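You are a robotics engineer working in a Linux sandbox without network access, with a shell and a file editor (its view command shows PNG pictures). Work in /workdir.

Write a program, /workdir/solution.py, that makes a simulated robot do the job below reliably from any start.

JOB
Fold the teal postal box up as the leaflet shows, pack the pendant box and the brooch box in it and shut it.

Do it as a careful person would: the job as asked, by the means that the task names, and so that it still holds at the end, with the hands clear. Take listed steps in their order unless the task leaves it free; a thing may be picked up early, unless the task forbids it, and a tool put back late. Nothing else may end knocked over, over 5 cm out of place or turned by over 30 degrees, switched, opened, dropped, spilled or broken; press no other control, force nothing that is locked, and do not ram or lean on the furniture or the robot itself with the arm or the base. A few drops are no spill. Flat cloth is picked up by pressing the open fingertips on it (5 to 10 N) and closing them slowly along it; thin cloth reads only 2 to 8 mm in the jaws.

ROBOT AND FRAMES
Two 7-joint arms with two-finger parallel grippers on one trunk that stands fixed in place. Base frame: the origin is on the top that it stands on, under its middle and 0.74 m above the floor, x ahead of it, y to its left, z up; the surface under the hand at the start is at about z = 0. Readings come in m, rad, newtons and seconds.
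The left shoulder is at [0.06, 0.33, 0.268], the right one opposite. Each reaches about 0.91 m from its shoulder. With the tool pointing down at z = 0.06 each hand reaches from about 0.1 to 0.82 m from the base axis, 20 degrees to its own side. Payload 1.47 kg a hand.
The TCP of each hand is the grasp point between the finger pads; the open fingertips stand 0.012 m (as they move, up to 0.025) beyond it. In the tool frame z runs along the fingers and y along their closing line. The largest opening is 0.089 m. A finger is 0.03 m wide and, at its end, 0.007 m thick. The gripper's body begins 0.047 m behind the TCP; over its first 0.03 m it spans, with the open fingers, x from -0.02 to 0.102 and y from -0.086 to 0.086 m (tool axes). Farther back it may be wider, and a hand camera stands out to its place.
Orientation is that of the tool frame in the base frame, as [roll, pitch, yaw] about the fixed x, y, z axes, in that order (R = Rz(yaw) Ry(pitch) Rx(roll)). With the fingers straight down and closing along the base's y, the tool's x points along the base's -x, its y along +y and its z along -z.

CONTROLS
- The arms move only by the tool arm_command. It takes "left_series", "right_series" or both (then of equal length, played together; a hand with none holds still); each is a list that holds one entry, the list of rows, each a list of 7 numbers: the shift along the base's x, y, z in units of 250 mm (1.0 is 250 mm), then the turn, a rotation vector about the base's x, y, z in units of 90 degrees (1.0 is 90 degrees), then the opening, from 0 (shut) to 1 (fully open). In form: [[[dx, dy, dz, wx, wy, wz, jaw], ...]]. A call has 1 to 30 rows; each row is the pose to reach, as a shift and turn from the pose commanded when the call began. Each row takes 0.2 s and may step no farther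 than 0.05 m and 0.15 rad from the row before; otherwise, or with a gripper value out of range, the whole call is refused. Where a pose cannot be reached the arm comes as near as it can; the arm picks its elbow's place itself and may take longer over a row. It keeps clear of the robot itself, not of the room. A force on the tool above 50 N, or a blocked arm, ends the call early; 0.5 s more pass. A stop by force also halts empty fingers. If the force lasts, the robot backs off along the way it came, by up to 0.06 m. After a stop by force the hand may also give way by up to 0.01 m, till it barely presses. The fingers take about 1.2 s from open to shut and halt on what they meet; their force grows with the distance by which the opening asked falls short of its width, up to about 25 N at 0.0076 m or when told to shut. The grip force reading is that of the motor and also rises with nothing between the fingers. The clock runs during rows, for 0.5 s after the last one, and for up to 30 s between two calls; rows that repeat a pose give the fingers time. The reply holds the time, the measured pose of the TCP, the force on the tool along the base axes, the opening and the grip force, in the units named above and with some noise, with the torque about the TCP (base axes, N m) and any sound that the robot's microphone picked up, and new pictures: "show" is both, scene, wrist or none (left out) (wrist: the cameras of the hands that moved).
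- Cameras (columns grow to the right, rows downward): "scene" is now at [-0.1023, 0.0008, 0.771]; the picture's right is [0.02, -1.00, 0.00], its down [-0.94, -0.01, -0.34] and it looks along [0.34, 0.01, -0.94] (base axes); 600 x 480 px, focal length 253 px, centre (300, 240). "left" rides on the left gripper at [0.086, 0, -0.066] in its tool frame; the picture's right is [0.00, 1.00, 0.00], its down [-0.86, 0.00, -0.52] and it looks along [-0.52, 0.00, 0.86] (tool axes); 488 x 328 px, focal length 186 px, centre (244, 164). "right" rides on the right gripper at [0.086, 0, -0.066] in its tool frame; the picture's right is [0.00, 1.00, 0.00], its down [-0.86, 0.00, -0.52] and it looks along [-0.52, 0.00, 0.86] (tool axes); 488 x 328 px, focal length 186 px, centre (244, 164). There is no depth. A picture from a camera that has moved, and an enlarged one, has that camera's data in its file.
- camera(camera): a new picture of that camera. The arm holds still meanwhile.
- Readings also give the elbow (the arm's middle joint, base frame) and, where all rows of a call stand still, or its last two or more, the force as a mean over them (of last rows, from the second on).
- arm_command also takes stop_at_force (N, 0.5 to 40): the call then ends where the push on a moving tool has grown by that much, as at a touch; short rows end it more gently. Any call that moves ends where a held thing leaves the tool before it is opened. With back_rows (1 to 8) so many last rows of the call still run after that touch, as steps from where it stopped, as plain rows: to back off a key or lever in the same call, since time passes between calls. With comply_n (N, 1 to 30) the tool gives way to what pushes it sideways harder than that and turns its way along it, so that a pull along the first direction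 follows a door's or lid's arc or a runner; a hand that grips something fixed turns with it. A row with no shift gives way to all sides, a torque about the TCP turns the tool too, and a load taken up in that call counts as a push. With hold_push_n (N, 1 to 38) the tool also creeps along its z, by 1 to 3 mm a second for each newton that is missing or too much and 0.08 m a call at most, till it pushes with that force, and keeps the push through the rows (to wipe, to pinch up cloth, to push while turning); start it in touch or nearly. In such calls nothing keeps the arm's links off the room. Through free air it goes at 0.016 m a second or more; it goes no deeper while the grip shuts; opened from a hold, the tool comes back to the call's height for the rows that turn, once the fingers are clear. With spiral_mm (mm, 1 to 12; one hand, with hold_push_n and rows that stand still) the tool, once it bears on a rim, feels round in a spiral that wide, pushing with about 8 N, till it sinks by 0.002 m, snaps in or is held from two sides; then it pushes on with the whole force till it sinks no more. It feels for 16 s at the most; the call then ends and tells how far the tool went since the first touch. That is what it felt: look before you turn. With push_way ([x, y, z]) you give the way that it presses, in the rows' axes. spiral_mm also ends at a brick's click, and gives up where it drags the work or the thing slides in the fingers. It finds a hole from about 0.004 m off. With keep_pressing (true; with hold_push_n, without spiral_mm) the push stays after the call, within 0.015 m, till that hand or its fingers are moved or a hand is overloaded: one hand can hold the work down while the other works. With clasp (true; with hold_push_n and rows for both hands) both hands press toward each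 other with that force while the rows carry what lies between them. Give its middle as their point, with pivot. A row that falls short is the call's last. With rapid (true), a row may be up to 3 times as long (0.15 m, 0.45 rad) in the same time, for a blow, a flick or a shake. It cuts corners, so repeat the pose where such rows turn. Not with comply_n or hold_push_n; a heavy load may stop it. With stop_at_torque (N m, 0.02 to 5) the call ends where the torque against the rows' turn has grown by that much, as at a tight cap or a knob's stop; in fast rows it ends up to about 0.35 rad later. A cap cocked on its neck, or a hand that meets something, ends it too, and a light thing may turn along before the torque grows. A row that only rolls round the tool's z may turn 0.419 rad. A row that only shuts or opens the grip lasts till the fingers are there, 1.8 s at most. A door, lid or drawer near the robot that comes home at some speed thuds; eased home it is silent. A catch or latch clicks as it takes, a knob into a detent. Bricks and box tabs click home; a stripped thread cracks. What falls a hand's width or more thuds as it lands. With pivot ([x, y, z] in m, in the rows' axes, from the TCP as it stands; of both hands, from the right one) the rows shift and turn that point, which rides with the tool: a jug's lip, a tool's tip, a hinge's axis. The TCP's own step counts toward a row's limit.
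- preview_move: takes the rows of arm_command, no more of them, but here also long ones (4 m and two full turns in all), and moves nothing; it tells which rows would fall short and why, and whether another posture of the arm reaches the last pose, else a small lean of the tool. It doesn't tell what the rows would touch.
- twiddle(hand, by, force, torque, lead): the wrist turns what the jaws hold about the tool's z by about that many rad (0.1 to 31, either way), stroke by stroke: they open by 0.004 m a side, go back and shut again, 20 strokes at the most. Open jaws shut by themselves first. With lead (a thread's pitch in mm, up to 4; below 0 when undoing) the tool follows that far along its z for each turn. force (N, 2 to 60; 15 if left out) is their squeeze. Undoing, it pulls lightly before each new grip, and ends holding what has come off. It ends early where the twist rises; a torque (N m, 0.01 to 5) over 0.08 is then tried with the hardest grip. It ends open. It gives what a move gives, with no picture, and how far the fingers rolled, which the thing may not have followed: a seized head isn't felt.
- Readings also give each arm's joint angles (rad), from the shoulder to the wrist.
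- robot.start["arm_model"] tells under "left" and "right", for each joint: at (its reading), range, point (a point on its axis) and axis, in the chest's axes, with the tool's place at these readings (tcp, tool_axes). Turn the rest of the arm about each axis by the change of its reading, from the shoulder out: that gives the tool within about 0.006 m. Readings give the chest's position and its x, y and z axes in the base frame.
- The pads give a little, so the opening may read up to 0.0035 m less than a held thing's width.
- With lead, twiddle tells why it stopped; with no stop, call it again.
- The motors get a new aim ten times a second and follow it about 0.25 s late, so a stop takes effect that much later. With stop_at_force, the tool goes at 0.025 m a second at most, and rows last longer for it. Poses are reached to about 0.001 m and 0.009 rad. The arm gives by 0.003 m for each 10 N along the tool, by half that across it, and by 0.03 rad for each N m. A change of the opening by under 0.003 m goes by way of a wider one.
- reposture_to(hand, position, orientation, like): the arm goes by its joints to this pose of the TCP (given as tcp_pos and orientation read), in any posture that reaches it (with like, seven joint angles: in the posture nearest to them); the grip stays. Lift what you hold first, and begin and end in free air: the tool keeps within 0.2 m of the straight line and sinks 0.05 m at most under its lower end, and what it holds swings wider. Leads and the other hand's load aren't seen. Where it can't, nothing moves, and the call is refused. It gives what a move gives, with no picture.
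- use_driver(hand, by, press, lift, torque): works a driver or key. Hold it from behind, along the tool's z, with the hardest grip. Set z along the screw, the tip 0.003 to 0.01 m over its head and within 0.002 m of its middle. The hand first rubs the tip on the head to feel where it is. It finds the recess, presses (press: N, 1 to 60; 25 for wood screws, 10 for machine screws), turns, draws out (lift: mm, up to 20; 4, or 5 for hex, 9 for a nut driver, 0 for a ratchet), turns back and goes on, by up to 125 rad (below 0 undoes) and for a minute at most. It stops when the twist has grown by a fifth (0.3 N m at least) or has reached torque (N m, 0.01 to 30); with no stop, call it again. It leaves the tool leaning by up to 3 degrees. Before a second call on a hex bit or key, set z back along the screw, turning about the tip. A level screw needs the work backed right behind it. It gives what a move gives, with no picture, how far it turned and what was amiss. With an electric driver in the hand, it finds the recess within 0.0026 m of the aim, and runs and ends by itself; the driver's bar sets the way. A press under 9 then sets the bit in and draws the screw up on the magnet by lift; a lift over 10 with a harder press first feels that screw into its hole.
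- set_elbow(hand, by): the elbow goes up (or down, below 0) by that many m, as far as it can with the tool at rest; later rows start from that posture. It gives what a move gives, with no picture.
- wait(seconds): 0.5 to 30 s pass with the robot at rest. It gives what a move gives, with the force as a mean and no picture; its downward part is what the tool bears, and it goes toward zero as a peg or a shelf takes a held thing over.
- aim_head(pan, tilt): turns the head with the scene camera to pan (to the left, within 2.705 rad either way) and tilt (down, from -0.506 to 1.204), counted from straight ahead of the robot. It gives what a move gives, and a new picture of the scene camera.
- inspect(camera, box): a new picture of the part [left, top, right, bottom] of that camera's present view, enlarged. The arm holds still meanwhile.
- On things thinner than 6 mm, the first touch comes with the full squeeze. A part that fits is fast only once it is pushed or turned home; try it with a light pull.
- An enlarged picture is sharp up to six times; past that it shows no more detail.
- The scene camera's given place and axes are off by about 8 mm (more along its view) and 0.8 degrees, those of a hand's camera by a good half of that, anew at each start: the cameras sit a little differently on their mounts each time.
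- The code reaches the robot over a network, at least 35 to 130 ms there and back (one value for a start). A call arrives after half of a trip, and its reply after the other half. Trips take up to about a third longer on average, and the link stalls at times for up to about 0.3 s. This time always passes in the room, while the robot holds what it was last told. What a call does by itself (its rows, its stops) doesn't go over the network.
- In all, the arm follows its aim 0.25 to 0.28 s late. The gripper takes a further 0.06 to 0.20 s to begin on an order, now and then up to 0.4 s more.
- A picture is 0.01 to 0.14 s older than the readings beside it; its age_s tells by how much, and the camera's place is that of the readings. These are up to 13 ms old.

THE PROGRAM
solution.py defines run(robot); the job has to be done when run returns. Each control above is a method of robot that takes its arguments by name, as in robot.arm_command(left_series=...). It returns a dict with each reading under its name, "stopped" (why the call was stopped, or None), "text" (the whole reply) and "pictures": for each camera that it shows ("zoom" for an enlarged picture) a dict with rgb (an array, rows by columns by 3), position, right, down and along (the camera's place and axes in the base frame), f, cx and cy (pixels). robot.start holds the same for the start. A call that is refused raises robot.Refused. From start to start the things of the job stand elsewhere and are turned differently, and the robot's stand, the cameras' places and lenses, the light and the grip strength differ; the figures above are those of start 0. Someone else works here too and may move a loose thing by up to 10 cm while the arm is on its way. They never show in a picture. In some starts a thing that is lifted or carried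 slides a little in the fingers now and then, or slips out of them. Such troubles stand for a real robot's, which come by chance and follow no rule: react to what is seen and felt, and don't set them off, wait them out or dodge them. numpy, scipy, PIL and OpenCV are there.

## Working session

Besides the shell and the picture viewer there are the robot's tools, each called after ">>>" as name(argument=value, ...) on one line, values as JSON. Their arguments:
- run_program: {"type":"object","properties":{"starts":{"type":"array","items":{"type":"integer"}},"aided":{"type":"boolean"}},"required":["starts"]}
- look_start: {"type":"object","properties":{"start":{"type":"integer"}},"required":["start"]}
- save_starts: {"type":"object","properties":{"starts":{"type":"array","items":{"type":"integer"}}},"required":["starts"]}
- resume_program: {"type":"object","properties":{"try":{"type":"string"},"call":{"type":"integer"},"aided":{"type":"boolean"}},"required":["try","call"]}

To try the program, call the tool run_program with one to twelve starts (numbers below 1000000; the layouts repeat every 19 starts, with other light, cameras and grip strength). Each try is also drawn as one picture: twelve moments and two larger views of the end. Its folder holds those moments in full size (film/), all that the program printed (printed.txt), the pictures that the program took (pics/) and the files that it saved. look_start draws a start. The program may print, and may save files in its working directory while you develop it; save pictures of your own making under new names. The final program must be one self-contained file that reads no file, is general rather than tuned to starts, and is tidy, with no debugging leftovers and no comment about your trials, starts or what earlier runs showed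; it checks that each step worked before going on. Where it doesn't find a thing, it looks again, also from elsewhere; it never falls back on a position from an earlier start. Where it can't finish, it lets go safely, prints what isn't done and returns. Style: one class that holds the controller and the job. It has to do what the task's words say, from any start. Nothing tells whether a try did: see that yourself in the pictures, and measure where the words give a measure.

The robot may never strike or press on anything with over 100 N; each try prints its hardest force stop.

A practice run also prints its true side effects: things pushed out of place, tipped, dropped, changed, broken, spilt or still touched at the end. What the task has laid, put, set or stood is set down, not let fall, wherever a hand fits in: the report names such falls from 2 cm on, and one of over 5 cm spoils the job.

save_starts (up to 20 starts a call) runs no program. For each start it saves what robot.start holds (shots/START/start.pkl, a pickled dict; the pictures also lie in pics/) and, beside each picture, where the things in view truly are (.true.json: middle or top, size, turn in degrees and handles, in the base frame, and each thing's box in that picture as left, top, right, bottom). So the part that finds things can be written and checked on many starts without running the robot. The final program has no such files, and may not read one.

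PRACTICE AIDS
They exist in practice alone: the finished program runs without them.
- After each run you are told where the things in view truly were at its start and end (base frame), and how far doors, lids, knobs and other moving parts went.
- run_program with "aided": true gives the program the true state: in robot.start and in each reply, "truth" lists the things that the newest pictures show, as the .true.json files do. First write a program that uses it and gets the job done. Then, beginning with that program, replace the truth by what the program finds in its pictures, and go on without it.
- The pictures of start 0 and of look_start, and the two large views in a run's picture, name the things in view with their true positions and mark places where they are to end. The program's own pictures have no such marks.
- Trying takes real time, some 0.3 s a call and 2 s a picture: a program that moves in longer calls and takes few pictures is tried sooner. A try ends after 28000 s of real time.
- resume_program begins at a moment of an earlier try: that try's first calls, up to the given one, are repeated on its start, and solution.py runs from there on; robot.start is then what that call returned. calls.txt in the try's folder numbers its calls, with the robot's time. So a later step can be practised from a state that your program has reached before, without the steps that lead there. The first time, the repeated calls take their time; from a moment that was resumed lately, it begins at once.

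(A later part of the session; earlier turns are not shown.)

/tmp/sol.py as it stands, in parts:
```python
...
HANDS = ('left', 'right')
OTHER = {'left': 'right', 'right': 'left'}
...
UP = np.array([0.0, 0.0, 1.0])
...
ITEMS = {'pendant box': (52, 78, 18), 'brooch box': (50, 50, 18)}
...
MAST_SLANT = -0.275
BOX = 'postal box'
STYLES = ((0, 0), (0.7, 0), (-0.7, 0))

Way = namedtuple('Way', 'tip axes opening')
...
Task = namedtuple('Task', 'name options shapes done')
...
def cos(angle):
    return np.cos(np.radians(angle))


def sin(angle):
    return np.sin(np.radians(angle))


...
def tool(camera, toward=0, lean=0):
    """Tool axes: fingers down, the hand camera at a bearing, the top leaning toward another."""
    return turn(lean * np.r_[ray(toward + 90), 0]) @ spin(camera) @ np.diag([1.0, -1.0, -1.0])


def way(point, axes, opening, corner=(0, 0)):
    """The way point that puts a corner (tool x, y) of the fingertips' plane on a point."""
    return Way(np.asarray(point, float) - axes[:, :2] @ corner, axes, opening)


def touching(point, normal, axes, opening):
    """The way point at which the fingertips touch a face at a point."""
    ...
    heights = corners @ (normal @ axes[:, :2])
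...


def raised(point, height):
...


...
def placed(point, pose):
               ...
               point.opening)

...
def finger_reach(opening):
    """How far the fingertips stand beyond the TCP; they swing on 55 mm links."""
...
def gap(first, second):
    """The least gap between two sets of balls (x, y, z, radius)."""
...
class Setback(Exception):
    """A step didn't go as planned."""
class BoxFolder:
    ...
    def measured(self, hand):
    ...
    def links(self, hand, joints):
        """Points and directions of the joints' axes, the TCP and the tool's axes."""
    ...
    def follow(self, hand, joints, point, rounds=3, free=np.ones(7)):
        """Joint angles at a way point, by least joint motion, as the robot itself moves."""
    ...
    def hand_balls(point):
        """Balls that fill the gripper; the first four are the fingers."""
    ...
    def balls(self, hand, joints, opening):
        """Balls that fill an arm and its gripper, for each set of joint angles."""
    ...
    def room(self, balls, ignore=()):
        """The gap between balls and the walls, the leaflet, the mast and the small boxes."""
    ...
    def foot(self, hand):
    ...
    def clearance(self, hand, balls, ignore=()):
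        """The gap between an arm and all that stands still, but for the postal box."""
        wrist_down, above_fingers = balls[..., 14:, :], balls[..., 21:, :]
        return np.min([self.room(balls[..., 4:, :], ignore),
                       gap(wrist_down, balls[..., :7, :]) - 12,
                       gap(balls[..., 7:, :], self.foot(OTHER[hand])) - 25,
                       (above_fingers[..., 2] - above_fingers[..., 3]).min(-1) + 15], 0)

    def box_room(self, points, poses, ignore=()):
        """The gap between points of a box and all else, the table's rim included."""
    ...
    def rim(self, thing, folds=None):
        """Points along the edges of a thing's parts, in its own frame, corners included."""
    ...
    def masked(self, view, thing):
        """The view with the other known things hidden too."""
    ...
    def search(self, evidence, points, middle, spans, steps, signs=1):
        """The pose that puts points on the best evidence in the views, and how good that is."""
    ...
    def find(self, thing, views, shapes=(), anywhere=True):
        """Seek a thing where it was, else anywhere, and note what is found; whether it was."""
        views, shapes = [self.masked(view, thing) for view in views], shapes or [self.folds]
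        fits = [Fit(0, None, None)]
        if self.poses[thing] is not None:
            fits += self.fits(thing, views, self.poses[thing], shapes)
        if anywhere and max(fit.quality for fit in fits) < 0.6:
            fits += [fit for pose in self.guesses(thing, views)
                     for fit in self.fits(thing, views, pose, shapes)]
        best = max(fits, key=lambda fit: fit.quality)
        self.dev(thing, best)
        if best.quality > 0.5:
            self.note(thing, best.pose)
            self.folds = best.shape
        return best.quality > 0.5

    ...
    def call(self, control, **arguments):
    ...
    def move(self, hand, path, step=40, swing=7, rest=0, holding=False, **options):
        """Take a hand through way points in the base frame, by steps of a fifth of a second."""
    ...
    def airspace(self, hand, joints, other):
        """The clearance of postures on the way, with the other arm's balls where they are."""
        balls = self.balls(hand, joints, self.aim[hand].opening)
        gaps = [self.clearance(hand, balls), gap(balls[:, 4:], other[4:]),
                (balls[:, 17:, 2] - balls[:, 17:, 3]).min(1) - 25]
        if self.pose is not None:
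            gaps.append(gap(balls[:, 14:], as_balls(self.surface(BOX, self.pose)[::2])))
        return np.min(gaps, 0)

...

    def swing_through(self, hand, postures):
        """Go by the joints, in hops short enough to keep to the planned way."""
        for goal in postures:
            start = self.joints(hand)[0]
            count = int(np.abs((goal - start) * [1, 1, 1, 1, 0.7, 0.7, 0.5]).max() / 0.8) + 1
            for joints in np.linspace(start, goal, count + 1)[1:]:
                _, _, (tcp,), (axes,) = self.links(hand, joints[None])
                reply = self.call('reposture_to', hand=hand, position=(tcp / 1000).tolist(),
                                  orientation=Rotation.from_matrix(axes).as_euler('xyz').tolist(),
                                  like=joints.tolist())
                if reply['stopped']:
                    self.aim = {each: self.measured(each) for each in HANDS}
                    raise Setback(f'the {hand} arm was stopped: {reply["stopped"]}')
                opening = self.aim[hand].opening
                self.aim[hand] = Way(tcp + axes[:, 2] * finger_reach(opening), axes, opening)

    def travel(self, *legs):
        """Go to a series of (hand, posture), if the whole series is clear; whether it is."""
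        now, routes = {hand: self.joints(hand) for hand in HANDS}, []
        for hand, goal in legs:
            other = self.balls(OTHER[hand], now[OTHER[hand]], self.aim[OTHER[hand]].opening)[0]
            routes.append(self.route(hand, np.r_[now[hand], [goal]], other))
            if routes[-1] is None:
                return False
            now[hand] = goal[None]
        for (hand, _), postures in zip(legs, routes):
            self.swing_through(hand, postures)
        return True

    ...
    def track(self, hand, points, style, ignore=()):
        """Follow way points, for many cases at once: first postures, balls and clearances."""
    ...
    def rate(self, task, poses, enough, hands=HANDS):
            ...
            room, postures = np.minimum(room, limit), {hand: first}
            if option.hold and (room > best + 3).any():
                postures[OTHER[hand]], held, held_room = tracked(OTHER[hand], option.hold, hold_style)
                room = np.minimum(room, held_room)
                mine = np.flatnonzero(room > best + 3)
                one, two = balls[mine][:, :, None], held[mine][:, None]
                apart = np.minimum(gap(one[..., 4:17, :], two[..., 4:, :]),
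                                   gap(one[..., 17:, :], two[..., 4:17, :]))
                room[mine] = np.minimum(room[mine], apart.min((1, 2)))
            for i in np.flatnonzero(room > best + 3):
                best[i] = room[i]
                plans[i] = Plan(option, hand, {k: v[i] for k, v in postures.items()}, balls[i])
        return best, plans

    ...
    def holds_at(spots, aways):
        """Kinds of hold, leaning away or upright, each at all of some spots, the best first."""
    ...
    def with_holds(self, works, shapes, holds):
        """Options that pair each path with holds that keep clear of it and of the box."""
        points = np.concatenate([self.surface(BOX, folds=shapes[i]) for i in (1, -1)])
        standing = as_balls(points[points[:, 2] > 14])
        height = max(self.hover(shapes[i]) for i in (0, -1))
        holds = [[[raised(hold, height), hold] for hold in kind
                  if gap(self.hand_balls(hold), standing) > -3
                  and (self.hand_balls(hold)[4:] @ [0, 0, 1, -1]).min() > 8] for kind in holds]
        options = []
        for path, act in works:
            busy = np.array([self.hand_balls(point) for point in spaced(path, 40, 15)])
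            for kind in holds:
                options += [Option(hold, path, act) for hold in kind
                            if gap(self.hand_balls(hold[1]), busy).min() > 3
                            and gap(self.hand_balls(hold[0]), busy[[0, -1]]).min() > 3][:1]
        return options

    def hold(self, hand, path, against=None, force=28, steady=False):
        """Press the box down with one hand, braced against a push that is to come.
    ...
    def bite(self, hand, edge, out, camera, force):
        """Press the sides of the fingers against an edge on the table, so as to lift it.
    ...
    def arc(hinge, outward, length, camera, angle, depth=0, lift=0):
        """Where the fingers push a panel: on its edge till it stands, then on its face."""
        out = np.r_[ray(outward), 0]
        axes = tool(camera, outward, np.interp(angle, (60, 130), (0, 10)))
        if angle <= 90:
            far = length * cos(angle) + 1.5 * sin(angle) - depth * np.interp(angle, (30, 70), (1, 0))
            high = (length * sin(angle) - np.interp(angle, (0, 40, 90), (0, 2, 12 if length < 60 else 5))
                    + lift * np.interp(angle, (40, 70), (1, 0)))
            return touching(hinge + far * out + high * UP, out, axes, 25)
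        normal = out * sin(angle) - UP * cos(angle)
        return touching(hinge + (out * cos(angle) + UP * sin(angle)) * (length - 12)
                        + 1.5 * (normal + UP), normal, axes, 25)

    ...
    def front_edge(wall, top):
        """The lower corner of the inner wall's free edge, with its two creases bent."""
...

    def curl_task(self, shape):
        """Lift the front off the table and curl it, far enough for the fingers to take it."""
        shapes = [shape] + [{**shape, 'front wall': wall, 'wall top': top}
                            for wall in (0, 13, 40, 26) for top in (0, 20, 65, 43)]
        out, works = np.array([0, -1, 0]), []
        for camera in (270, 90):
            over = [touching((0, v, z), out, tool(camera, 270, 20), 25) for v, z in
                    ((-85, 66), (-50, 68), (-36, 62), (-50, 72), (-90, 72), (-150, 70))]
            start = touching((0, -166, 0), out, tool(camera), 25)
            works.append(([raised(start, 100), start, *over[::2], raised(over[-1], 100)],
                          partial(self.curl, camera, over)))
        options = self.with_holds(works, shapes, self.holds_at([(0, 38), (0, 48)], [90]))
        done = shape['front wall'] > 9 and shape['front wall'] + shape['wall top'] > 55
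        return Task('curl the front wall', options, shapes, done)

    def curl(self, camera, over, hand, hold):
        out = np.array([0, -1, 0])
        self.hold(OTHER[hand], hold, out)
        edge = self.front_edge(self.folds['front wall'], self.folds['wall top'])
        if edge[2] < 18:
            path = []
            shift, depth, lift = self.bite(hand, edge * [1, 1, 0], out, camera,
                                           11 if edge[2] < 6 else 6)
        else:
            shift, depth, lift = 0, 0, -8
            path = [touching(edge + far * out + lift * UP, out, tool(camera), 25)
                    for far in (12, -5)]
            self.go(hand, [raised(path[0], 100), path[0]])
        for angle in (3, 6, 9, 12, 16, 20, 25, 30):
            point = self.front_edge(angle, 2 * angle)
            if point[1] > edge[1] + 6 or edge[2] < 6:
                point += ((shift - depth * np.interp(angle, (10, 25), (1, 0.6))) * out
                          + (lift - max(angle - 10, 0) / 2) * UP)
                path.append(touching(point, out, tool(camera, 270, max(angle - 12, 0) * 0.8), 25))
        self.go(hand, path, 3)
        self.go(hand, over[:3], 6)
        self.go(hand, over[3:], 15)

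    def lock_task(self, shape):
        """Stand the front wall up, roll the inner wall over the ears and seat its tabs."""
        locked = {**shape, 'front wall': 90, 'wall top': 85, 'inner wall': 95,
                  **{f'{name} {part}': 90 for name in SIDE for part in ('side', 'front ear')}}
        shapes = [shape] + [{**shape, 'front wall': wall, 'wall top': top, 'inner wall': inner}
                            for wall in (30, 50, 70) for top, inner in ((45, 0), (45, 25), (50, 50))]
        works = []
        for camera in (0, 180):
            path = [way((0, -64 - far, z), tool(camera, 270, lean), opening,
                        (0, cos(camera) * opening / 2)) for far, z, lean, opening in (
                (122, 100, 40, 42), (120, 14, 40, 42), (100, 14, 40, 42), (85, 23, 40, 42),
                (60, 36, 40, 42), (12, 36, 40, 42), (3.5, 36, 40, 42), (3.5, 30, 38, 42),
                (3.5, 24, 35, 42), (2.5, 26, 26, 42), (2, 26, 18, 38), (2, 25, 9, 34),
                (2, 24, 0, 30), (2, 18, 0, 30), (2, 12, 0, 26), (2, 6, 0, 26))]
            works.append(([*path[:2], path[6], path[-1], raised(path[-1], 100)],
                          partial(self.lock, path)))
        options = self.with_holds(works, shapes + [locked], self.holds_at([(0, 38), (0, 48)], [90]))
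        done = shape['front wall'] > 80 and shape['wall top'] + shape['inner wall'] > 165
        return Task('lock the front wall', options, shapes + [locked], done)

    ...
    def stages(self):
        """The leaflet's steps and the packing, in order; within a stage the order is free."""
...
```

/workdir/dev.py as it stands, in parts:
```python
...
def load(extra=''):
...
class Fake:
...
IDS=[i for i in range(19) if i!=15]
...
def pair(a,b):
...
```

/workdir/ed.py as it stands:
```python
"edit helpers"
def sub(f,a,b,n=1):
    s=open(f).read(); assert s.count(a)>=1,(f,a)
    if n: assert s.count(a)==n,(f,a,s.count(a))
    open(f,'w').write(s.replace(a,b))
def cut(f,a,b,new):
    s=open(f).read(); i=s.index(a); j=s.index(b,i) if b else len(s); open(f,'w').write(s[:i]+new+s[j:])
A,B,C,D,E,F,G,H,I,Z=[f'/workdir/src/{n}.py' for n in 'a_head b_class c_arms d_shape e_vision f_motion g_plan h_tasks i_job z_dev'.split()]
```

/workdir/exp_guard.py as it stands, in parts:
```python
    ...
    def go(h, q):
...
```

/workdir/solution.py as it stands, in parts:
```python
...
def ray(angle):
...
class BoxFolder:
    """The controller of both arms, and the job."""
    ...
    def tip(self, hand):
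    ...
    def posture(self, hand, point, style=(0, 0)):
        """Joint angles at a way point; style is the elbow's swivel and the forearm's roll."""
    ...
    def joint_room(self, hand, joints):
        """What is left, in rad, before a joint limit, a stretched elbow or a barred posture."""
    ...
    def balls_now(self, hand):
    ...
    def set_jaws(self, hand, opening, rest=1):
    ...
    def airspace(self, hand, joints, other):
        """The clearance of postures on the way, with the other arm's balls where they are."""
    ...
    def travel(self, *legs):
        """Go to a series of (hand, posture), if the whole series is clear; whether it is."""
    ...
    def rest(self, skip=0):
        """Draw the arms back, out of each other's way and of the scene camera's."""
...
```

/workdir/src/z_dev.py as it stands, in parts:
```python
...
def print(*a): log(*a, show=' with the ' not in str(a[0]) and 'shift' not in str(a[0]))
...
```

>>> run_program(starts=[18], aided=true)

```text
start 18: the program ran to its end; ended at 829 s after 848 calls; force stops 0; side effects: none; picture: runs/065_start18/film.png
truly, at the start (base frame, m): teal postal box middle [0.188, -0.045, 0.002], turned 101.0 degrees; pendant box middle [0.24, -0.261, 0.009], turned -153.0 degrees; teal postal box inside top [0.186, -0.045, 0.003], turned 101.0 degrees; brooch box middle [0.301, 0.28, 0.009], turned 22.0 degrees; teal postal box left front ear middle [0.297, -0.135, 0.002], turned to -0.0 degrees (shut 90.0, open 0.0); teal postal box inner wall middle [0.324, -0.018, 0.002], turned to -0.0 degrees (shut 90.0, open 0.0); teal postal box right front ear middle [0.255, 0.079, 0.002], turned to -0.0 degrees (shut 90.0, open 0.0); teal postal box wall top middle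 [0.299, -0.023, 0.002], turned to -0.0 degrees (shut 90.0, open 0.0); teal postal box front wall middle [0.273, -0.028, 0.002], turned to -0.0 degrees (shut 90.0, open 0.0); teal postal box left side middle [0.209, -0.152, 0.002], turned to 0.0 degrees (shut 90.0, open 0.0); teal postal box right side middle [0.167, 0.062, 0.002], turned to 0.0 degrees (shut 90.0, open 0.0); teal postal box left back ear middle [0.125, -0.169, 0.002], turned to 0.0 degrees (shut 90.0, open 0.0); teal postal box back wall middle [0.103, -0.062, 0.002], turned to -0.0 degrees (shut 90.0, open 0.0); teal postal box right back ear middle [0.082, 0.045, 0.002], turned to 0.0 degrees (shut 90.0, open 0.0)
truly, at the end (base frame, m): teal postal box middle [0.188, -0.045, 0.002], turned 101.0 degrees; pendant box middle [0.24, -0.261, 0.009], turned -153.0 degrees; teal postal box inside top [0.186, -0.045, 0.003], turned 101.0 degrees; brooch box middle [0.301, 0.28, 0.009], turned 22.0 degrees; teal postal box left front ear middle [0.297, -0.135, 0.002], turned to -0.0 degrees (shut 90.0, open 0.0); teal postal box inner wall middle [0.324, -0.018, 0.002], turned to -0.0 degrees (shut 90.0, open 0.0); teal postal box front wall middle [0.273, -0.028, 0.002], turned to -0.0 degrees (shut 90.0, open 0.0); teal postal box wall top middle [0.299, -0.023, 0.002], turned to -0.0 degrees (shut 90.0, open 0.0); teal postal box left side middle [0.209, -0.152, 0.002], turned to 0.0 degrees (shut 90.0, open 0.0); teal postal box right front ear middle [0.255, 0.079, 0.002], turned to -0.0 degrees (shut 90.0, open 0.0); teal postal box left back ear middle [0.125, -0.169, 0.002], turned to 0.0 degrees (shut 90.0, open 0.0); teal postal box back wall middle [0.103, -0.062, 0.002], turned to -0.0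 degrees (shut 90.0, open 0.0); teal postal box right side middle [0.167, 0.062, 0.002], turned to 0.0 degrees (shut 90.0, open 0.0); teal postal box right back ear middle [0.082, 0.045, 0.002], turned to 0.0 degrees (shut 90.0, open 0.0); teal postal box left lid wing middle [0.039, -0.175, 0.002], turned to 0.0 degrees (shut 90.0, open 0.0); teal postal box lid middle [0.023, -0.078, 0.002], turned to -0.0 degrees (shut 90.0, open 0.0)
truly, parts that move: teal postal box left front ear turns from 90 (shut) to 0 (open) degrees: -0 at the start, -0 to -0 on the way, -0 at the end; teal postal box inner wall turns from 90 (shut) to 0 (open) degrees: -0 at the start, -0 to -0 on the way, -0 at the end; teal postal box right front ear turns from 90 (shut) to 0 (open) degrees: -0 at the start, -0 to -0 on the way, -0 at the end; teal postal box wall top turns from 90 (shut) to 0 (open) degrees: -0 at the start, -0 to -0 on the way, -0 at the end; teal postal box front wall turns from 90 (shut) to 0 (open) degrees: -0 at the start, -0 to -0 on the way, -0 at the end; teal postal box left side turns from 90 (shut) to 0 (open) degrees: 0 at the start, 0 to 0 on the way, 0 at the end; teal postal box right side turns from 90 (shut) to 0 (open) degrees: 0 at the start, 0 to 0 on the way, 0 at the end; teal postal box left back ear turns from 90 (shut) to 0 (open) degrees: 0 at the start, 0 to 0 on the way, 0 at the end
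0 refused at 0.0 (np.int64(25), np.int64(35))
1 refused at -3.0 (np.int64(35), np.int64(22))
2 refused at -7.0 (np.int64(35), np.int64(29))
3 refused at -5.0 (np.int64(17), np.int64(22))
4 refused at -3.0 (np.int64(23), np.int64(35))
5 refused at 3.0 (np.int64(34), np.int64(28))
6 refused at 1.0 (np.int64(34), np.int64(26))
7 refused at -5.0 (np.int64(33), np.int64(22))
8 refused at 2.0 (np.int64(17), np.int64(26))
9 refused at -11.0 (np.int64(35), np.int64(35))
10 refused at -13.0 (np.int64(21), np.int64(35))
11 refused at -10.0 (np.int64(35), np.int64(22))
12 refused at -8.0 (np.int64(35), np.int64(35))
13 refused at -2.0 (np.int64(34), np.int64(25))
14 refused at -12.0 (np.int64(34), np.int64(33))
15 refused at -9.0 (np.int64(35), np.int64(35))
16 refused at 1.0 (np.int64(33), np.int64(29))
17 refused at -9.0 (np.int64(27), np.int64(22))
18 refused at -7.0 (np.int64(34), np.int64(33))
19 refused at 5.0 (np.int64(17), np.int64(18))
20 refused at -1.0 (np.int64(23), np.int64(33))
21 refused at -2.0 (np.int64(33), np.int64(33))
22 refused at -9.0 (np.int64(35), np.int64(35))
23 refused at -4.0 (np.int64(27), np.int64(35))
24 refused at -0.0 (np.int64(23), np.int64(33))
25 refused at -8.0 (np.int64(34), np.int64(35))
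26 refused at -5.0 (np.int64(18), np.int64(22))
27 refused at -9.0 (np.int64(35), np.int64(33))
28 refused at -2.0 (np.int64(35), np.int64(22))
29 refused at -13.0 (np.int64(35), np.int64(35))
30 refused at 4.0 (np.int64(23), np.int64(22))
31 refused at -8.0 (np.int64(25), np.int64(35))
32 refused at -11.0 (np.int64(35), np.int64(33))
33 refused at -3.0 (np.int64(33), np.int64(24))
34 refused at -11.0 (np.int64(35), np.int64(22))
35 refused at 0.0 (np.int64(27), np.int64(34))
```

```bash
cd /workdir
cp -r src old/src_064; python - <<'EOF'
from ed import *
# 1 margins and fallback
sub(F,"gaps = [self.clearance(hand, balls), gap(balls[:, 4:], other[4:]),","gaps = [self.clearance(hand, balls), gap(balls[:, 4:], other[4:]) - SHYNESS,")
sub(A,"BOX = 'postal box'\n","SHYNESS = 10  # the robot refuses to swing an arm closer than this to the other\nBOX = 'postal box'\n")
cut(F,"    def swing_through","    def travel",'''    def swing_through(self, hand, postures):
        """Go by the joints, in hops short enough to keep to the planned way."""
        for goal in postures:
            start = self.joints(hand)[0]
            count = int(np.abs((goal - start) * [1, 1, 1, 1, 0.7, 0.7, 0.5]).max() / 0.8) + 1
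            for joints in np.linspace(start, goal, count + 1)[1:]:
                _, _, tcp, axes = self.links(hand, np.linspace(self.joints(hand)[0], joints, 6))
                opening = self.aim[hand].opening
                path = [Way(*point, opening)
                        for point in zip(tcp + axes[..., 2] * finger_reach(opening), axes)]
                try:
                    stopped = self.call(
                        'reposture_to', hand=hand, position=(tcp[-1] / 1000).tolist(),
                        orientation=Rotation.from_matrix(axes[-1]).as_euler('xyz').tolist(),
                        like=joints.tolist())['stopped']
                except Setback:
                    self.move(hand, path[1:], 20, 4)
                    stopped = np.abs(self.joints(hand) - joints).max() > 0.25 and 'off its way'
                self.aim[hand] = path[-1]
                if stopped:
                    self.aim = {each: self.measured(each) for each in HANDS}
                    raise Setback(f'the {hand} arm was stopped: {stopped}')

''')
sub(H,"and gap(self.hand_balls(hold[0]), busy[[0, -1]]).min() > 3][:1]","and gap(self.hand_balls(hold[0]), busy[[0, -1]]).min() > SHYNESS + 3][:1]")
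sub(G,"                room[mine] = np.minimum(room[mine], apart.min((1, 2)))","                apart[:, 0, 0] -= SHYNESS\n                room[mine] = np.minimum(room[mine], apart.min((1, 2)))")
# 2 arcs
cut(H,"        if angle <= 90:\n            far = length","        normal = out * sin(angle)",'''        if angle <= 90:
            short = length < 60
            far = (length * cos(angle) + 1.5 * sin(angle)
                   - depth * np.interp(angle, (20, 60) if short else (30, 70), (1, 0)))
            under = np.interp(angle, (0, 15, 40, 90), (0, 0.7, 5, 12) if short else (0, 0.7, 2, 5))
            lift *= np.interp(angle, (10, 25) if short and lift > 0 else (40, 70), (1, 0))
            return touching(hinge + far * out + (length * sin(angle) - under + lift) * UP, out, axes, 25)
''')
# 3 curl + raise
cut(H,"    def curl_task","    def lock_task",'''    def curl_task(self, shape):
        """Lift the front off the table and curl it, far enough for the fingers to take it."""
        shapes = [shape] + [{**shape, 'front wall': wall, 'wall top': top}
                            for wall in (0, 13, 26, 55, 40) for top in (0, 20, 65, 43)]
        out, works = np.array([0, -1, 0]), []
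        for camera in (270, 90):
            over = [touching((0, v, z), out, tool(camera, 270, 20), 25) for v, z in
                    ((-85, 66), (-50, 68), (-36, 62), (-50, 72), (-90, 72), (-150, 70))]
            start = touching((0, -166, 0), out, tool(camera), 25)
            arc = partial(self.arc, np.array([0, -64, 0]), 270, 48, camera)
            works.append(([raised(start, 100), start, *over[::2], arc(75), raised(arc(10, -35), 100)],
                          partial(self.curl, camera, over, arc)))
        options = self.with_holds(works, shapes, self.holds_at([(0, 38), (0, 48)], [90]))
        done = shape['front wall'] > 22 and shape['front wall'] + shape['wall top'] > 55
        return Task('curl the front wall', options, shapes, done)

    def curl(self, camera, over, arc, hand, hold):
        out = np.array([0, -1, 0])
        self.hold(OTHER[hand], hold, out)
        if self.folds['wall top'] < 30:
            edge = self.front_edge(self.folds['front wall'], self.folds['wall top'])
            if edge[2] < 18:
                path = []
                shift, depth, lift = self.bite(hand, edge * [1, 1, 0], out, camera,
                                               11 if edge[2] < 6 else 6)
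            else:
                shift, depth, lift = 0, 0, -8
                path = [touching(edge + far * out + lift * UP, out, tool(camera), 25)
                        for far in (12, -5)]
                self.go(hand, [raised(path[0], 100), path[0]])
            for angle in (3, 6, 9, 12, 16, 20, 25, 30):
                point = self.front_edge(angle, 2 * angle)
                if point[1] > edge[1] + 6 or edge[2] < 6:
                    point += ((shift - depth * np.interp(angle, (10, 25), (1, 0.6))) * out
                              + (lift - max(angle - 10, 0) / 2) * UP)
                    path.append(touching(point, out, tool(camera, 270, max(angle - 12, 0) * 0.8), 25))
            self.go(hand, path, 3)
            self.go(hand, over[:3], 6)
            self.go(hand, over[3:], 15)
        # The wall's top creases more readily than its foot, so the foot is folded once more.
        self.go(hand, [raised(arc(0, -54), 70), arc(0, -54, 4), arc(0, -15, 4)], 20)
        self.go(hand, [arc(angle, 3) for angle in range(5, 80, 7)], 5, rest=3)
        self.go(hand, [arc(angle)._replace(opening=30) for angle in (60, 45)]
                + [arc(20, -35)._replace(opening=30)], 15)

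''')
sub(H,'''roll the inner wall over the ears and seat its tabs."""
''','''roll the inner wall over the ears and seat its tabs."""
        curl = self.curl_task(shape)
        if not curl.done:
            return curl
''')
sub(E,"            self.folds = best.shape\n","            self.folds = best.shape if changed else {**self.folds, 'reared': best.shape['reared']}\n")
sub(E,"        views, shapes = [self.masked(view, thing) for view in views], shapes or [self.folds]\n","        views, changed = [self.masked(view, thing) for view in views], bool(shapes)\n        shapes = shapes or [self.folds]\n")
EOF
export OMP_NUM_THREADS=1; cat > /tmp/opt.py <<'EOF'
import sys; sys.path.insert(0,'/workdir')
from dev import *
S=load(); W=pickle.load(open('/workdir/worlds.pkl','rb')); g=S['BoxFolder'](Fake(18)); g.__dict__.update(W[18])
for sh in (0,10):
    S['SHYNESS']=sh; shape=dict(g.folds); out=[]
    for st in g.stages():
        ts=[b(shape) for b in st]
        for t in ts:
            out.append(f'{t.name[-14:]}:{len(t.options)}')
            shape={n:a if t.shapes[-1][n]==t.shapes[0][n] else t.shapes[-1][n] for n,a in shape.items()}
    print(out)
for n in IDS: print(n, {k:None if v is None else v.round() for k,v in W[n]['poses'].items()})
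EOF
python /tmp/opt.py
```

```text
[' the left side:21', 'the right side:21', 'left front ear:40', ' left back ear:29', 'ight front ear:40', 'right back ear:29', 'the front wall:6', 'the front wall:2', ' left back ear:26', 'right back ear:26', ' the back wall:2', ' the left wing:4', 'the right wing:4', 'fold the flap:4', ' the body down:12', 'he pendant box:2', 'the brooch box:2', 'shut the lid:2']
[' the left side:21', 'the right side:21', 'left front ear:40', ' left back ear:28', 'ight front ear:40', 'right back ear:28', 'the front wall:6', 'the front wall:2', ' left back ear:23', 'right back ear:23', ' the back wall:2', ' the left wing:4', 'the right wing:4', 'fold the flap:4', ' the body down:12', 'he pendant box:2', 'the brooch box:2', 'shut the lid:2']
0 {'postal box': array([153., -30., 282.]), 'pendant box': array([ 247.,  327., -158.]), 'brooch box': array([ 206., -262.,  -75.])}
1 {'postal box': array([224.,  27.,  85.]), 'pendant box': array([  46., -183.,  -55.]), 'brooch box': array([260., 249.,  34.])}
2 {'postal box': array([137., -10., 273.]), 'pendant box': array([139., 240., -75.]), 'brooch box': array([ 175., -277.,   39.])}
3 {'postal box': array([238., 264., 211.]), 'pendant box': array([470., 318., 102.]), 'brooch box': array([77., 84., 82.])}
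4 {'postal box': array([194., -12.,  81.]), 'pendant box': array([ 200., -292.,  168.]), 'brooch box': array([102., 219.,  59.])}
5 {'postal box': array([144.,  95., -79.]), 'pendant box': array([260., 307., -58.]), 'brooch box': array([  54., -207.,   90.])}
6 {'postal box': array([250., 316., 214.]), 'pendant box': array([481., 516.,  93.]), 'brooch box': array([203.,   4., 125.])}
7 {'postal box': array([182., -36., 109.]), 'pendant box': array([ 167., -241.,  100.]), 'brooch box': array([ 251.,  182., -153.])}
8 {'postal box': array([152.,  22.,  92.]), 'pendant box': array([ 259., -191.,    3.]), 'brooch box': array([220., 236.,  -8.])}
9 {'postal box': array([ 97., 167., 246.]), 'pendant box': array([ 216.,  430., -101.]), 'brooch box': array([  92., -136.,  133.])}
10 {'postal box': array([187., -21.,  77.]), 'pendant box': array([ 135., -214., -114.]), 'brooch box': array([196., 263.,  97.])}
11 {'postal box': array([270., 164., -14.]), 'pendant box': array([ 187., -265.,  161.]), 'brooch box': array([ 12., 202., 109.])}
12 {'postal box': array([188., -34.,  79.]), 'pendant box': array([ 259., -233., -169.]), 'brooch box': array([243., 183.,  29.])}
13 {'postal box': array([173.,  -9., 117.]), 'pendant box': array([ 266., -277.,   63.]), 'brooch box': array([  85.,  215., -108.])}
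14 {'postal box': array([244., 267., 207.]), 'pendant box': array([492., 265.,  66.]), 'brooch box': array([118.,  -9., -78.])}
16 {'postal box': array([180.,  -9., 274.]), 'pendant box': array([159., 235., 171.]), 'brooch box': array([ 346., -213.,  143.])}
17 {'postal box': array([241.,  84.,  87.]), 'pendant box': array([  43., -206.,  168.]), 'brooch box': array([200., 361.,  67.])}
18 {'postal box': array([198., -43., 102.]), 'pendant box': array([ 240., -261., -153.]), 'brooch box': array([301., 280.,  22.])}
```

```bash
cd /workdir; head -c 2500 runs/064_start4/log.txt; echo ......; grep -n "pendant\|setback" runs/064_start2/log.txt | head -40 | cut -c1-130
```

```text
   [1] postal  q0.93 195,-12,81 err -9.5 -12.4 -0.2
   [1] pendant q1.00 216,-308,-10 err 15.7 -15.5 1.8
   [1] brooch  q1.00 111,208,-30 err 8.7 -10.5 0.8
   [37] calibra q0.90 184,-1,81 err -0.3 0.1 -0.1
   [39] pendant q1.00 204,-294,-10 err 4.1 -2.1 2.2
   [43] pendant q0.99 200,-293,-11 err -0.4 -1.2 1.0
   [47] pendant q1.00 200,-293,-11 err -0.1 -1.3 1.1
   [59] pendant q0.99 249,250,-90 err -1.6 -0.0 -0.4
   [60] brooch  q1.00 100,219,-31 err -1.9 0.1 -0.0
   [69] brooch  q0.83 102,220,-31 err -0.5 0.7 0.1
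   [80] brooch  q0.98 201,149,-0 err -2.1 0.3 -0.5
   [81] brooch  q0.91 203,150,1 err -0.2 1.2 1.1
   shift from [184.  -1.  81.] to [159. -51.  71.]
   [88] postal  q0.87 184,-1,81 err -0.3 0.2 -0.1
   STOP 92 stopped in row 3 (right hand): the held thing left the tool; the comma [0.7, 0.0, 0.0] [1.5, 0.9, 0.6]
   [98] postal  q0.86 169,-44,72 err -0.7 0.0 -0.0
   [103] postal  q0.82 169,-44,72 err -0.9 0.2 -0.2
   STOP 107 stopped in row 2 (right hand): the held thing left the tool; the comma [0.0, -0.1, -0.4] [0.0, 0.9, 2.0]
   [113] postal  q0.81 162,-49,71 err -0.8 0.1 -0.2
fold the right side with the left hand
   [119] postal  q0.84 163,-48,71 err -0.7 0.0 -0.1
      peek rs=138
   [142] postal  q0.87 162,-49,71 err -1.0 -0.1 0.1 rs=83(82)
   [143] brooch  q0.98 206,136,8 err -0.8 -0.4 -7.1
   [143] pendant q1.00 249,250,-91 err -1.8 0.5 -0.7
  setback: there is no place where the next step can be done
   [144] brooch  q0.99 206,136,12 err -0.7 -0.4 -2.5
   [144] pendant q1.00 249,251,-91 err -1.8 0.8 -0.7
  setback: there is no place where the next step can be done
   [145] brooch  q0.99 207,136,14 err -0.2 0.1 -0.7
   [145] pendant q1.00 249,251,-90 err -1.7 0.6 -0.4
  setback: there is no place where the next step can be done
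   [146] brooch  q0.97 206,136,15 err -0.8 -0.3 0.3
   [146] pendant q1.00 249,250,-90 err -1.8 0.5 -0.2
  setback: there is no place where the next step can be done
   [147] brooch  q0.97 206,136,15 err -0.6 -0.2 0.3
   [147] pendant q1.00 249,251,-90 err -1.8 0.6 -0.1
  setback: there is no place where the next step can be done
   [148] brooch  q0.97 206,136,16 err -1.0 -0.3 0.6
   [148] pendant q1.00 249,251,-90 err -1.9 0.5 -0.4
  setback: there is no place where the next step can be done
   [149] brooch  q0.99 206,136,15 err -0.7 -0.2 0.3
   [149] pendant q1.00 249,250,-90 err -1.8 0.4 -0.3
  setback: there is no place where the next step can be done
   [150] brooch  q0.99 206,136,15 err -0.8 -0.3 0.5
   [150......
2:   [1] pendant q1.00 133,228,102 err -6.4 -11.9 -2.9
6:   [38] pendant q0.96 140,243,102 err 1.0 2.7 -2.7
7:  setback: no hand can take the pendant box where it is to go
8:   [39] pendant q0.99 140,244,102 err 1.0 3.5 -3.0
9:  setback: no hand can take the pendant box where it is to go
10:   [40] pendant q0.99 140,244,102 err 1.3 3.8 -3.5
11:  setback: no hand can take the pendant box where it is to go
12:   [41] pendant q1.00 140,244,102 err 0.7 3.6 -3.4
13:  setback: no hand can take the pendant box where it is to go
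19:  setback: the right hand was stopped: stopped in row 5 (right hand): the force on the tool changed by as much as was asked; th
23:   [74] pendant q1.00 140,243,101 err 1.2 2.7 -4.4
33:   [135] pendant q0.97 139,244,101 err 0.3 3.6 -3.8
50:   [238] pendant q1.00 140,244,102 err 1.1 3.6 -3.1
75:   [390] pendant q0.87 139,244,102 err -0.1 4.2 -3.5
78:  setback: reposture_to was refused: it found no way there; nothing moved
79:   [391] pendant q0.90 139,244,101 err 0.1 4.0 -3.5
82:  setback: reposture_to was refused: it found no way there; nothing moved
83:   [392] pendant q0.89 140,244,102 err 0.6 4.3 -3.3
86:  setback: reposture_to was refused: it found no way there; nothing moved
87:   [393] pendant q0.89 140,244,101 err 0.9 4.3 -3.6
90:  setback: reposture_to was refused: it found no way there; nothing moved
91:   [394] pendant q0.91 140,244,101 err 0.8 4.3 -4.0
94:  setback: reposture_to was refused: it found no way there; nothing moved
95:   [395] pendant q0.89 140,244,101 err 0.6 3.8 -4.1
98:  setback: reposture_to was refused: it found no way there; nothing moved
99:   [396] pendant q0.91 140,244,101 err 0.8 3.8 -3.8
102:  setback: reposture_to was refused: it found no way there; nothing moved
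103:   [397] pendant q0.90 140,244,101 err 0.7 4.3 -3.8
106:  setback: reposture_to was refused: it found no way there; nothing moved
107:   [398] pendant q0.90 139,245,102 err 0.4 4.8 -2.8
110:  setback: reposture_to was refused: it found no way there; nothing moved
111:   [399] pendant q0.87 139,244,102 err 0.3 4.3 -3.1
114:  setback: reposture_to was refused: it found no way there; nothing moved
115:   [400] pendant q0.89 139,244,102 err 0.5 4.3 -3.2
118:  setback: reposture_to was refused: it found no way there; nothing moved
119:   [401] pendant q0.89 140,245,102 err 0.9 4.6 -2.8
122:  setback: reposture_to was refused: it found no way there; nothing moved
123:   [402] pendant q0.97 140,243,102 err 0.8 3.4 -3.0
126:  setback: reposture_to was refused: it found no way there; nothing moved
127:   [403] pendant q0.91 140,244,102 err 0.6 4.1 -3.5
```

```bash
cd /workdir; cat > exp_guard2.py <<'EOF'


def run(robot):
    import pickle
    g = BoxFolder(robot); g.dev = lambda *a: None
    rng = np.random.default_rng(1); data = []; shown = 0
    g.rest()
    for k in range(150):
        h = 'right'; own = k % 3 == 2
        base = g.arms[h if own else 'left']['points'][0] * [1, 1, 0]
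        bearing = rng.uniform(-10, 110) if own else rng.uniform(-100, -20)
        d = np.r_[ray(bearing), 0]
        cam = rng.uniform(0, 360); lean = rng.choice([0, 0, 25, 42]); toward = cam if cos(cam - bearing) > 0 else cam + 180
        ax = tool(cam, toward, lean)
        far = np.arange(290, 50, -8.)
        P = Way(base + far[:, None] * d + 10 * UP, np.repeat(ax[None], len(far), 0), 76)
        P0 = Way(P.tip[:1] + 60 * UP, P.axes[:1], 76)
        q, ok = g.posture(h, P0)
        if not ok[0] or g.joint_room(h, q)[0] < 0.2 or g.airspace(h, q, g.balls_now('left'))[0] < 10: continue
        try:
            if not g.travel((h, q[0])): continue
            g.set_jaws(h, 76)
        except Setback as e: print(e); continue
        start = g.aim[h]
        rows = [[*((t - start.tip) / 250), 0, 0, 0, 76 / 89] for t in P.tip]
        r = robot.preview_move(**{h + '_series': [rows]})
        if shown < 2: print(r['text'][:900]); shown += 1
        data.append((own, g.joints(h), g.joints('left'), tuple(P), r['text']))
    pickle.dump(data, open('guard.pkl', 'wb'))
EOF
cat src/[a-i]*.py exp_guard2.py > solution.py
```

```text
(no output)
```

>>> run_program(starts=[18])

```text
start 18: the program ran to its end; ended at 419 s after 324 calls; force stops 0; side effects: none; picture: runs/066_start18/film.png
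truly, at the start (base frame, m): teal postal box middle [0.188, -0.045, 0.002], turned 101.0 degrees; pendant box middle [0.24, -0.261, 0.009], turned -153.0 degrees; teal postal box inside top [0.186, -0.045, 0.003], turned 101.0 degrees; brooch box middle [0.301, 0.28, 0.009], turned 22.0 degrees; teal postal box left front ear middle [0.297, -0.135, 0.002], turned to -0.0 degrees (shut 90.0, open 0.0); teal postal box inner wall middle [0.324, -0.018, 0.002], turned to -0.0 degrees (shut 90.0, open 0.0); teal postal box right front ear middle [0.255, 0.079, 0.002], turned to -0.0 degrees (shut 90.0, open 0.0); teal postal box wall top middle [0.299, -0.023, 0.002], turned to -0.0 degrees (shut 90.0, open 0.0); teal postal box front wall middle [0.273, -0.028, 0.002], turned to -0.0 degrees (shut 90.0, open 0.0); teal postal box left side middle [0.209, -0.152, 0.002], turned to 0.0 degrees (shut 90.0, open 0.0); teal postal box right side middle [0.167, 0.062, 0.002], turned to 0.0 degrees (shut 90.0, open 0.0); teal postal box left back ear middle [0.125, -0.169, 0.002], turned to 0.0 degrees (shut 90.0, open 0.0); teal postal box back wall middle [0.103, -0.062, 0.002], turned to -0.0 degrees (shut 90.0, open 0.0); teal postal box right back ear middle [0.082, 0.045, 0.002], turned to 0.0 degrees (shut 90.0, open 0.0)
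truly, at the end (base frame, m): teal postal box middle [0.188, -0.045, 0.002], turned 101.0 degrees; pendant box middle [0.24, -0.261, 0.009], turned -153.0 degrees; teal postal box inside top [0.186, -0.045, 0.003], turned 101.0 degrees; brooch box middle [0.301, 0.28, 0.009], turned 22.0 degrees; teal postal box left front ear middle [0.297, -0.135, 0.002], turned to -0.0 degrees (shut 90.0, open 0.0); teal postal box left side middle [0.209, -0.152, 0.002], turned to 0.0 degrees (shut 90.0, open 0.0); teal postal box front wall middle [0.273, -0.028, 0.002], turned to -0.0 degrees (shut 90.0, open 0.0); teal postal box wall top middle [0.299, -0.023, 0.002], turned to -0.0 degrees (shut 90.0, open 0.0); teal postal box inner wall middle [0.324, -0.018, 0.002], turned to -0.0 degrees (shut 90.0, open 0.0); teal postal box left back ear middle [0.125, -0.169, 0.002], turned to 0.0 degrees (shut 90.0, open 0.0); teal postal box back wall middle [0.103, -0.062, 0.002], turned to -0.0 degrees (shut 90.0, open 0.0); teal postal box right front ear middle [0.255, 0.079, 0.002], turned to -0.0 degrees (shut 90.0, open 0.0); teal postal box left lid wing middle [0.039, -0.175, 0.002], turned to 0.0 degrees (shut 90.0, open 0.0); teal postal box right side middle [0.167, 0.062, 0.002], turned to 0.0 degrees (shut 90.0, open 0.0); teal postal box lid middle [0.023, -0.078, 0.002], turned to -0.0 degrees (shut 90.0, open 0.0); teal postal box right back ear middle [0.082, 0.045, 0.002], turned to 0.0 degrees (shut 90.0, open 0.0)
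truly, parts that move: teal postal box left front ear turns from 90 (shut) to 0 (open) degrees: -0 at the start, -0 to -0 on the way, -0 at the end; teal postal box inner wall turns from 90 (shut) to 0 (open) degrees: -0 at the start, -0 to -0 on the way, -0 at the end; teal postal box right front ear turns from 90 (shut) to 0 (open) degrees: -0 at the start, -0 to -0 on the way, -0 at the end; teal postal box wall top turns from 90 (shut) to 0 (open) degrees: -0 at the start, -0 to -0 on the way, -0 at the end; teal postal box front wall turns from 90 (shut) to 0 (open) degrees: -0 at the start, -0 to -0 on the way, -0 at the end; teal postal box left side turns from 90 (shut) to 0 (open) degrees: 0 at the start, 0 to 0 on the way, 0 at the end; teal postal box right side turns from 90 (shut) to 0 (open) degrees: 0 at the start, 0 to 0 on the way, 0 at the end; teal postal box left back ear turns from 90 (shut) to 0 (open) degrees: 0 at the start, 0 to 0 on the way, 0 at the end
right hand would fall short: row 21, 22, 23, 24, 25, 26, 27, 28, 29, 30 (row 21: the arm would meet the other arm; short by 0.007 m and 0.0 rad; no clear posture reaches the last pose from here)
right hand would fall short: row 15, 16, 17, 18, 19, 20, 21, 22, 23, 24, 25, 26, 27, 28, 29, 30 (row 15: the arm would meet the robot's body; short by 0.008 m and 0.0 rad; no clear posture reaches the last pose from here)
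```

```bash
cd /workdir; export OMP_NUM_THREADS=1; cat > /tmp/gd.py <<'EOF'
import sys,re; sys.path.insert(0,'/workdir')
from dev import *
S=load(); g=S['BoxFolder'](Fake(18)); Way=S['Way']
D=pickle.load(open(glob.glob('/workdir/runs/066*')[0]+'/guard.pkl','rb'))
rows=[]
for own,q,ql,P,text in D:
    m=re.search(r'\(row (\d+): ([^;]*);',text)
    if not m: continue
    i=int(m[1])-1
    for k in range(i+1): q,ok=g.follow('right',q,Way(P[0][k][None],P[1][k][None],76),6)
    b=g.balls('right',q,76)[0]; o=g.balls('left',ql,89)[0]
    if own: r=pair(b[14:],b[:7]); r=(r[0],r[1]+14,r[2]); r2=pair(b[14:],g.foot('right')); r2=(r2[0],r2[1]+14,r2[2])
    else: r=pair(b[7:],g.foot('left')); r=(r[0],r[1]+7,r[2]); r2=pair(b[4:],o[4:]); r2=(r2[0],r2[1]+4,r2[2]+4)
    mast=g.room(b[None,4:])[0]
    rows.append((own,m[2][-14:],r,r2,round(mast),round(float(g.joint_room('right',q)[0]),2)))
for r in sorted(rows,key=lambda r:(r[0],r[1],r[2][1])): print(*r)
EOF
python /tmp/gd.py
```

```text
False  the other arm (25, 17, 0) (-13, 32, 4) 122 1.26
False  the other arm (11, 21, 1) (-13, 32, 4) 124 1.53
False  the other arm (25, 21, 1) (-14, 32, 4) 96 1.35
False  the other arm (15, 21, 1) (-14, 32, 4) 101 1.57
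False  the other arm (22, 22, 1) (-14, 32, 4) 63 1.01
False  the other arm (19, 22, 1) (-12, 32, 4) 125 1.5
False  the other arm (12, 22, 1) (-15, 32, 4) 73 0.54
False  the other arm (0, 33, 2) (-9, 32, 4) 130 0.67
False e robot's body (1, 17, 0) (82, 32, 18) 122 1.32
False e robot's body (6, 17, 0) (55, 32, 18) 158 1.3
False e robot's body (-3, 17, 0) (10, 32, 4) 76 1.32
False e robot's body (-7, 17, 0) (33, 16, 4) 75 0.68
False e robot's body (1, 17, 0) (86, 34, 4) 108 1.38
False e robot's body (2, 17, 0) (61, 16, 4) 71 1.44
False e robot's body (-2, 17, 0) (69, 16, 4) 97 0.97
False e robot's body (5, 17, 0) (79, 32, 18) 150 1.3
False e robot's body (1, 18, 0) (48, 16, 18) 150 0.45
False e robot's body (0, 18, 0) (48, 16, 18) 151 0.47
False e robot's body (-5, 18, 0) (60, 35, 4) 159 0.75
False e robot's body (-2, 18, 0) (37, 16, 4) 86 1.26
False e robot's body (-1, 18, 0) (76, 16, 4) 114 1.36
False e robot's body (-4, 18, 0) (6, 31, 4) -2 0.53
False e robot's body (2, 18, 0) (62, 35, 4) 145 0.89
False e robot's body (-1, 18, 0) (28, 31, 4) 77 1.26
False e robot's body (0, 18, 0) (48, 35, 4) 117 1.17
False e robot's body (0, 18, 0) (61, 16, 18) 159 0.8
False e robot's body (-1, 18, 0) (51, 35, 4) 69 0.87
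False e robot's body (9, 18, 0) (52, 32, 18) 168 0.84
False e robot's body (20, 21, 1) (3, 32, 4) 130 1.52
False e robot's body (13, 21, 1) (0, 32, 4) 130 1.53
False e robot's body (18, 21, 1) (63, 32, 18) 144 1.36
False e robot's body (21, 21, 1) (-1, 32, 4) 119 1.53
False e robot's body (22, 21, 1) (9, 32, 4) 132 1.5
False e robot's body (4, 21, 1) (-2, 32, 4) 74 1.21
False e robot's body (11, 22, 0) (62, 35, 4) 133 0.6
False e robot's body (23, 22, 1) (34, 32, 4) 132 0.7
False e robot's body (22, 22, 1) (31, 32, 4) 126 0.68
False e robot's body (25, 22, 1) (24, 32, 4) 122 0.89
False e robot's body (8, 35, 2) (43, 32, 18) 153 1.35
False e robot's body (2, 35, 2) (48, 35, 4) 90 1.31
False e robot's body (5, 35, 2) (50, 35, 4) 87 1.38
False e robot's body (2, 35, 2) (49, 32, 18) 147 1.16
False e robot's body (2, 35, 2) (10, 32, 4) 132 1.43
False e robot's body (3, 35, 2) (2, 32, 4) 132 1.49
False e robot's body (0, 35, 2) (51, 35, 4) 115 1.22
False e robot's body (3, 35, 2) (9, 32, 4) 102 1.58
True  the shoulder) (-11, 14, 3) (-11, 14, 4) 71 -0.29
True  the shoulder) (-11, 14, 3) (-11, 14, 4) 125 -0.29
True  the shoulder) (-10, 14, 3) (-10, 14, 4) 145 -0.29
True  the shoulder) (-9, 14, 3) (-9, 14, 4) 144 -0.28
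True  the shoulder) (-9, 14, 3) (-9, 14, 4) 151 -0.28
True  the shoulder) (4, 18, 0) (0, 18, 0) 135 -0.06
True e robot's body (-3, 14, 3) (-3, 14, 4) 157 -0.23
True e robot's body (-3, 14, 3) (-3, 14, 4) 142 -0.23
True e robot's body (10, 14, 3) (10, 14, 4) 145 -0.01
True e robot's body (-2, 14, 3) (-2, 14, 4) 129 -0.23
True e robot's body (-3, 14, 3) (-3, 14, 4) 147 -0.23
True e robot's body (-3, 14, 3) (-3, 14, 4) 152 -0.23
True e robot's body (11, 14, 3) (7, 17, 0) 113 -0.05
True e robot's body (-2, 14, 3) (-2, 14, 4) 147 -0.23
True e robot's body (-3, 14, 3) (-3, 14, 4) 149 -0.23
True e robot's body (-3, 14, 3) (-3, 14, 4) 144 -0.23
True e robot's body (-2, 14, 3) (-2, 14, 4) 142 -0.23
True e robot's body (-4, 14, 3) (-4, 14, 4) 114 -0.23
True e robot's body (-3, 14, 3) (-3, 14, 4) 145 -0.23
True e robot's body (-3, 14, 3) (-3, 14, 4) 77 -0.23
True e robot's body (3, 17, 0) (0, 17, 0) 155 -0.05
True e robot's body (0, 17, 0) (-4, 17, 0) 86 -0.14
True e robot's body (4, 17, 0) (0, 17, 0) 145 0.35
True e robot's body (7, 17, 0) (2, 17, 0) 141 0.35
True e robot's body (8, 17, 0) (3, 17, 0) 146 0.42
True e robot's body (9, 17, 0) (4, 17, 0) 144 -0.03
True e robot's body (10, 17, 0) (5, 17, 0) 146 -0.02
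True e robot's body (-9, 18, 0) (-14, 18, 0) 35 0.02
True e robot's body (7, 18, 0) (2, 18, 0) 139 0.45
True e robot's body (8, 18, 0) (3, 18, 0) 158 -0.03
True e robot's body (6, 21, 0) (6, 21, 1) 67 -0.15
True e robot's body (12, 21, 0) (13, 21, 1) 135 -0.1
```

```bash
cd /workdir; export OMP_NUM_THREADS=1; python - <<'EOF'
from ed import *
sub(C,'''        wrist_down, above_fingers = balls[..., 14:, :], balls[..., 21:, :]
''','''        wrist_down, above_fingers = balls[..., 14:, :], balls[..., 21:, :]
        knuckles, foot = balls[..., 21:25, :], self.foot(OTHER[hand])
''')
sub(C,"gap(balls[..., 7:, :], self.foot(OTHER[hand])) - 25,","gap(balls[..., 7:, :], foot) - 8, gap(knuckles, foot) - 22,")
EOF
cat > /tmp/cov.py <<'EOF'
import sys,re,itertools; sys.path.insert(0,'/workdir')
from dev import *
S=load(); globals().update(S); g=S['BoxFolder'](Fake(2)); W=pickle.load(open('/workdir/worlds.pkl','rb')); g.__dict__.update(W[2]); g.poses=dict.fromkeys(g.poses)
g.leaflet=None; g.edge_heights[:]=-1000
P=np.array([(x,y,a) for x in range(-100,300,20) for y in range(-20,600,20) for a in range(0,180,15)],float)
for item in ITEMS:
    w,l,_=ITEMS[item]
    free=g.box_room(g.rim(item),P)>8; Q=P[free]; ok=np.zeros(len(Q),bool); first=np.full(len(Q),9)
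    for lev,(lean,off,long) in enumerate([(0,0,0),(25,0,0),(42,0,0),(0,0,1),(25,15,0),(25,5,1),(42,15,0),(42,5,1)]):
        for style,hand,cam,back in itertools.product(STYLES,HANDS,(0,180) if long else (90,270),{-lean,lean}):
            o=(off*(l/50 if not long else 1) if l>70 else min(off,5))*np.sign(back)
            grip=way((*(o-back/5)*ray(cam),4+15*sin(lean)),tool(cam,cam,back),min((l if long else w)+24,89))
            i=np.flatnonzero(~ok)
            r=g.track(hand,[placed(p,Q[i]) for p in (raised(grip,100),grip)],style,list(ITEMS))[2].min(1)>5
            ok[i[r]]=True; first[i[r]]=lev
        print(item,lean,off,long,ok.mean().round(3))
    for x in range(280,-120,-20):
        print(f'{x:4d} '+''.join((lambda m: ' ' if not m.any() else '.' if ok[m].all() and first[m].max()==0 else '+' if ok[m].all() else str(int(9.99*(1-ok[m].mean()))))((Q[:,0]==x)&(Q[:,1]==y)) for y in range(580,-40,-20)))
EOF
python /tmp/cov.py
```

```text
pendant box 0 0 0 0.668
pendant box 25 0 0 0.9
pendant box 42 0 0 0.92
pendant box 0 0 1 0.931
pendant box 25 15 0 0.955
pendant box 25 5 1 0.994
pendant box 42 15 0 0.995
pendant box 42 5 1 0.996
 280 ...............................
 260 ...........+...................
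 240 ........++++...................
 220 .......+++++++.................
 200 ......+++++++++++..............
 180 .....+++++++++++++.............
 160 ....+++++++++++++++............
 140 ....++++++      ++++.......++++
 120 ...++++++        +++.....++++++
 100 ...+++++          +++....++++++
  80 ...+++++          +++...++++   
  60 ...+++++          ++++.+++     
  40 ...+++++          ++++.+++     
  20 ...+++++          ++++.++      
   0 ...++++++        +++...++      
 -20 ....++++++      ++++...++      
 -40 ....+++++++++++++++....+++     
 -60 ....++++++++++++++.....+++     
 -80 ......+++++++++++.......++69   
-100 .......+++++++.+.........++1797
brooch box 0 0 0 0.638
brooch box 25 0 0 0.89
brooch box 42 0 0 0.91
brooch box 0 0 1 0.92
brooch box 25 15 0 0.928
brooch box 25 5 1 0.987
brooch box 42 15 0 0.988
brooch box 42 5 1 0.989
 280 ...............................
 260 ...........+...................
 240 ........++++...................
 220 .......+++++++.................
 200 ......+++++++++++..............
 180 .....+++++++++++++.............
 160 ....+++++++++++++++............
 140 ....++++++      ++++.......++++
 120 ...++++++        +++......+++++
 100 ...+++++          +++....+++141
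  80 ...+++++          +++...++++   
  60 ...+++++          ++++.+++     
  40 ...+++++          ++++.+++     
  20 ...+++++          ++++.++      
   0 ...++++++        +++...++      
 -20 ....++++++      ++++...++      
 -40 ....+++++++++++++++....+++     
 -60 ....++++++++++++++.....+++     
 -80 ......+++++++++++.......++69   
-100 .......+++++++.+.........+14898
```

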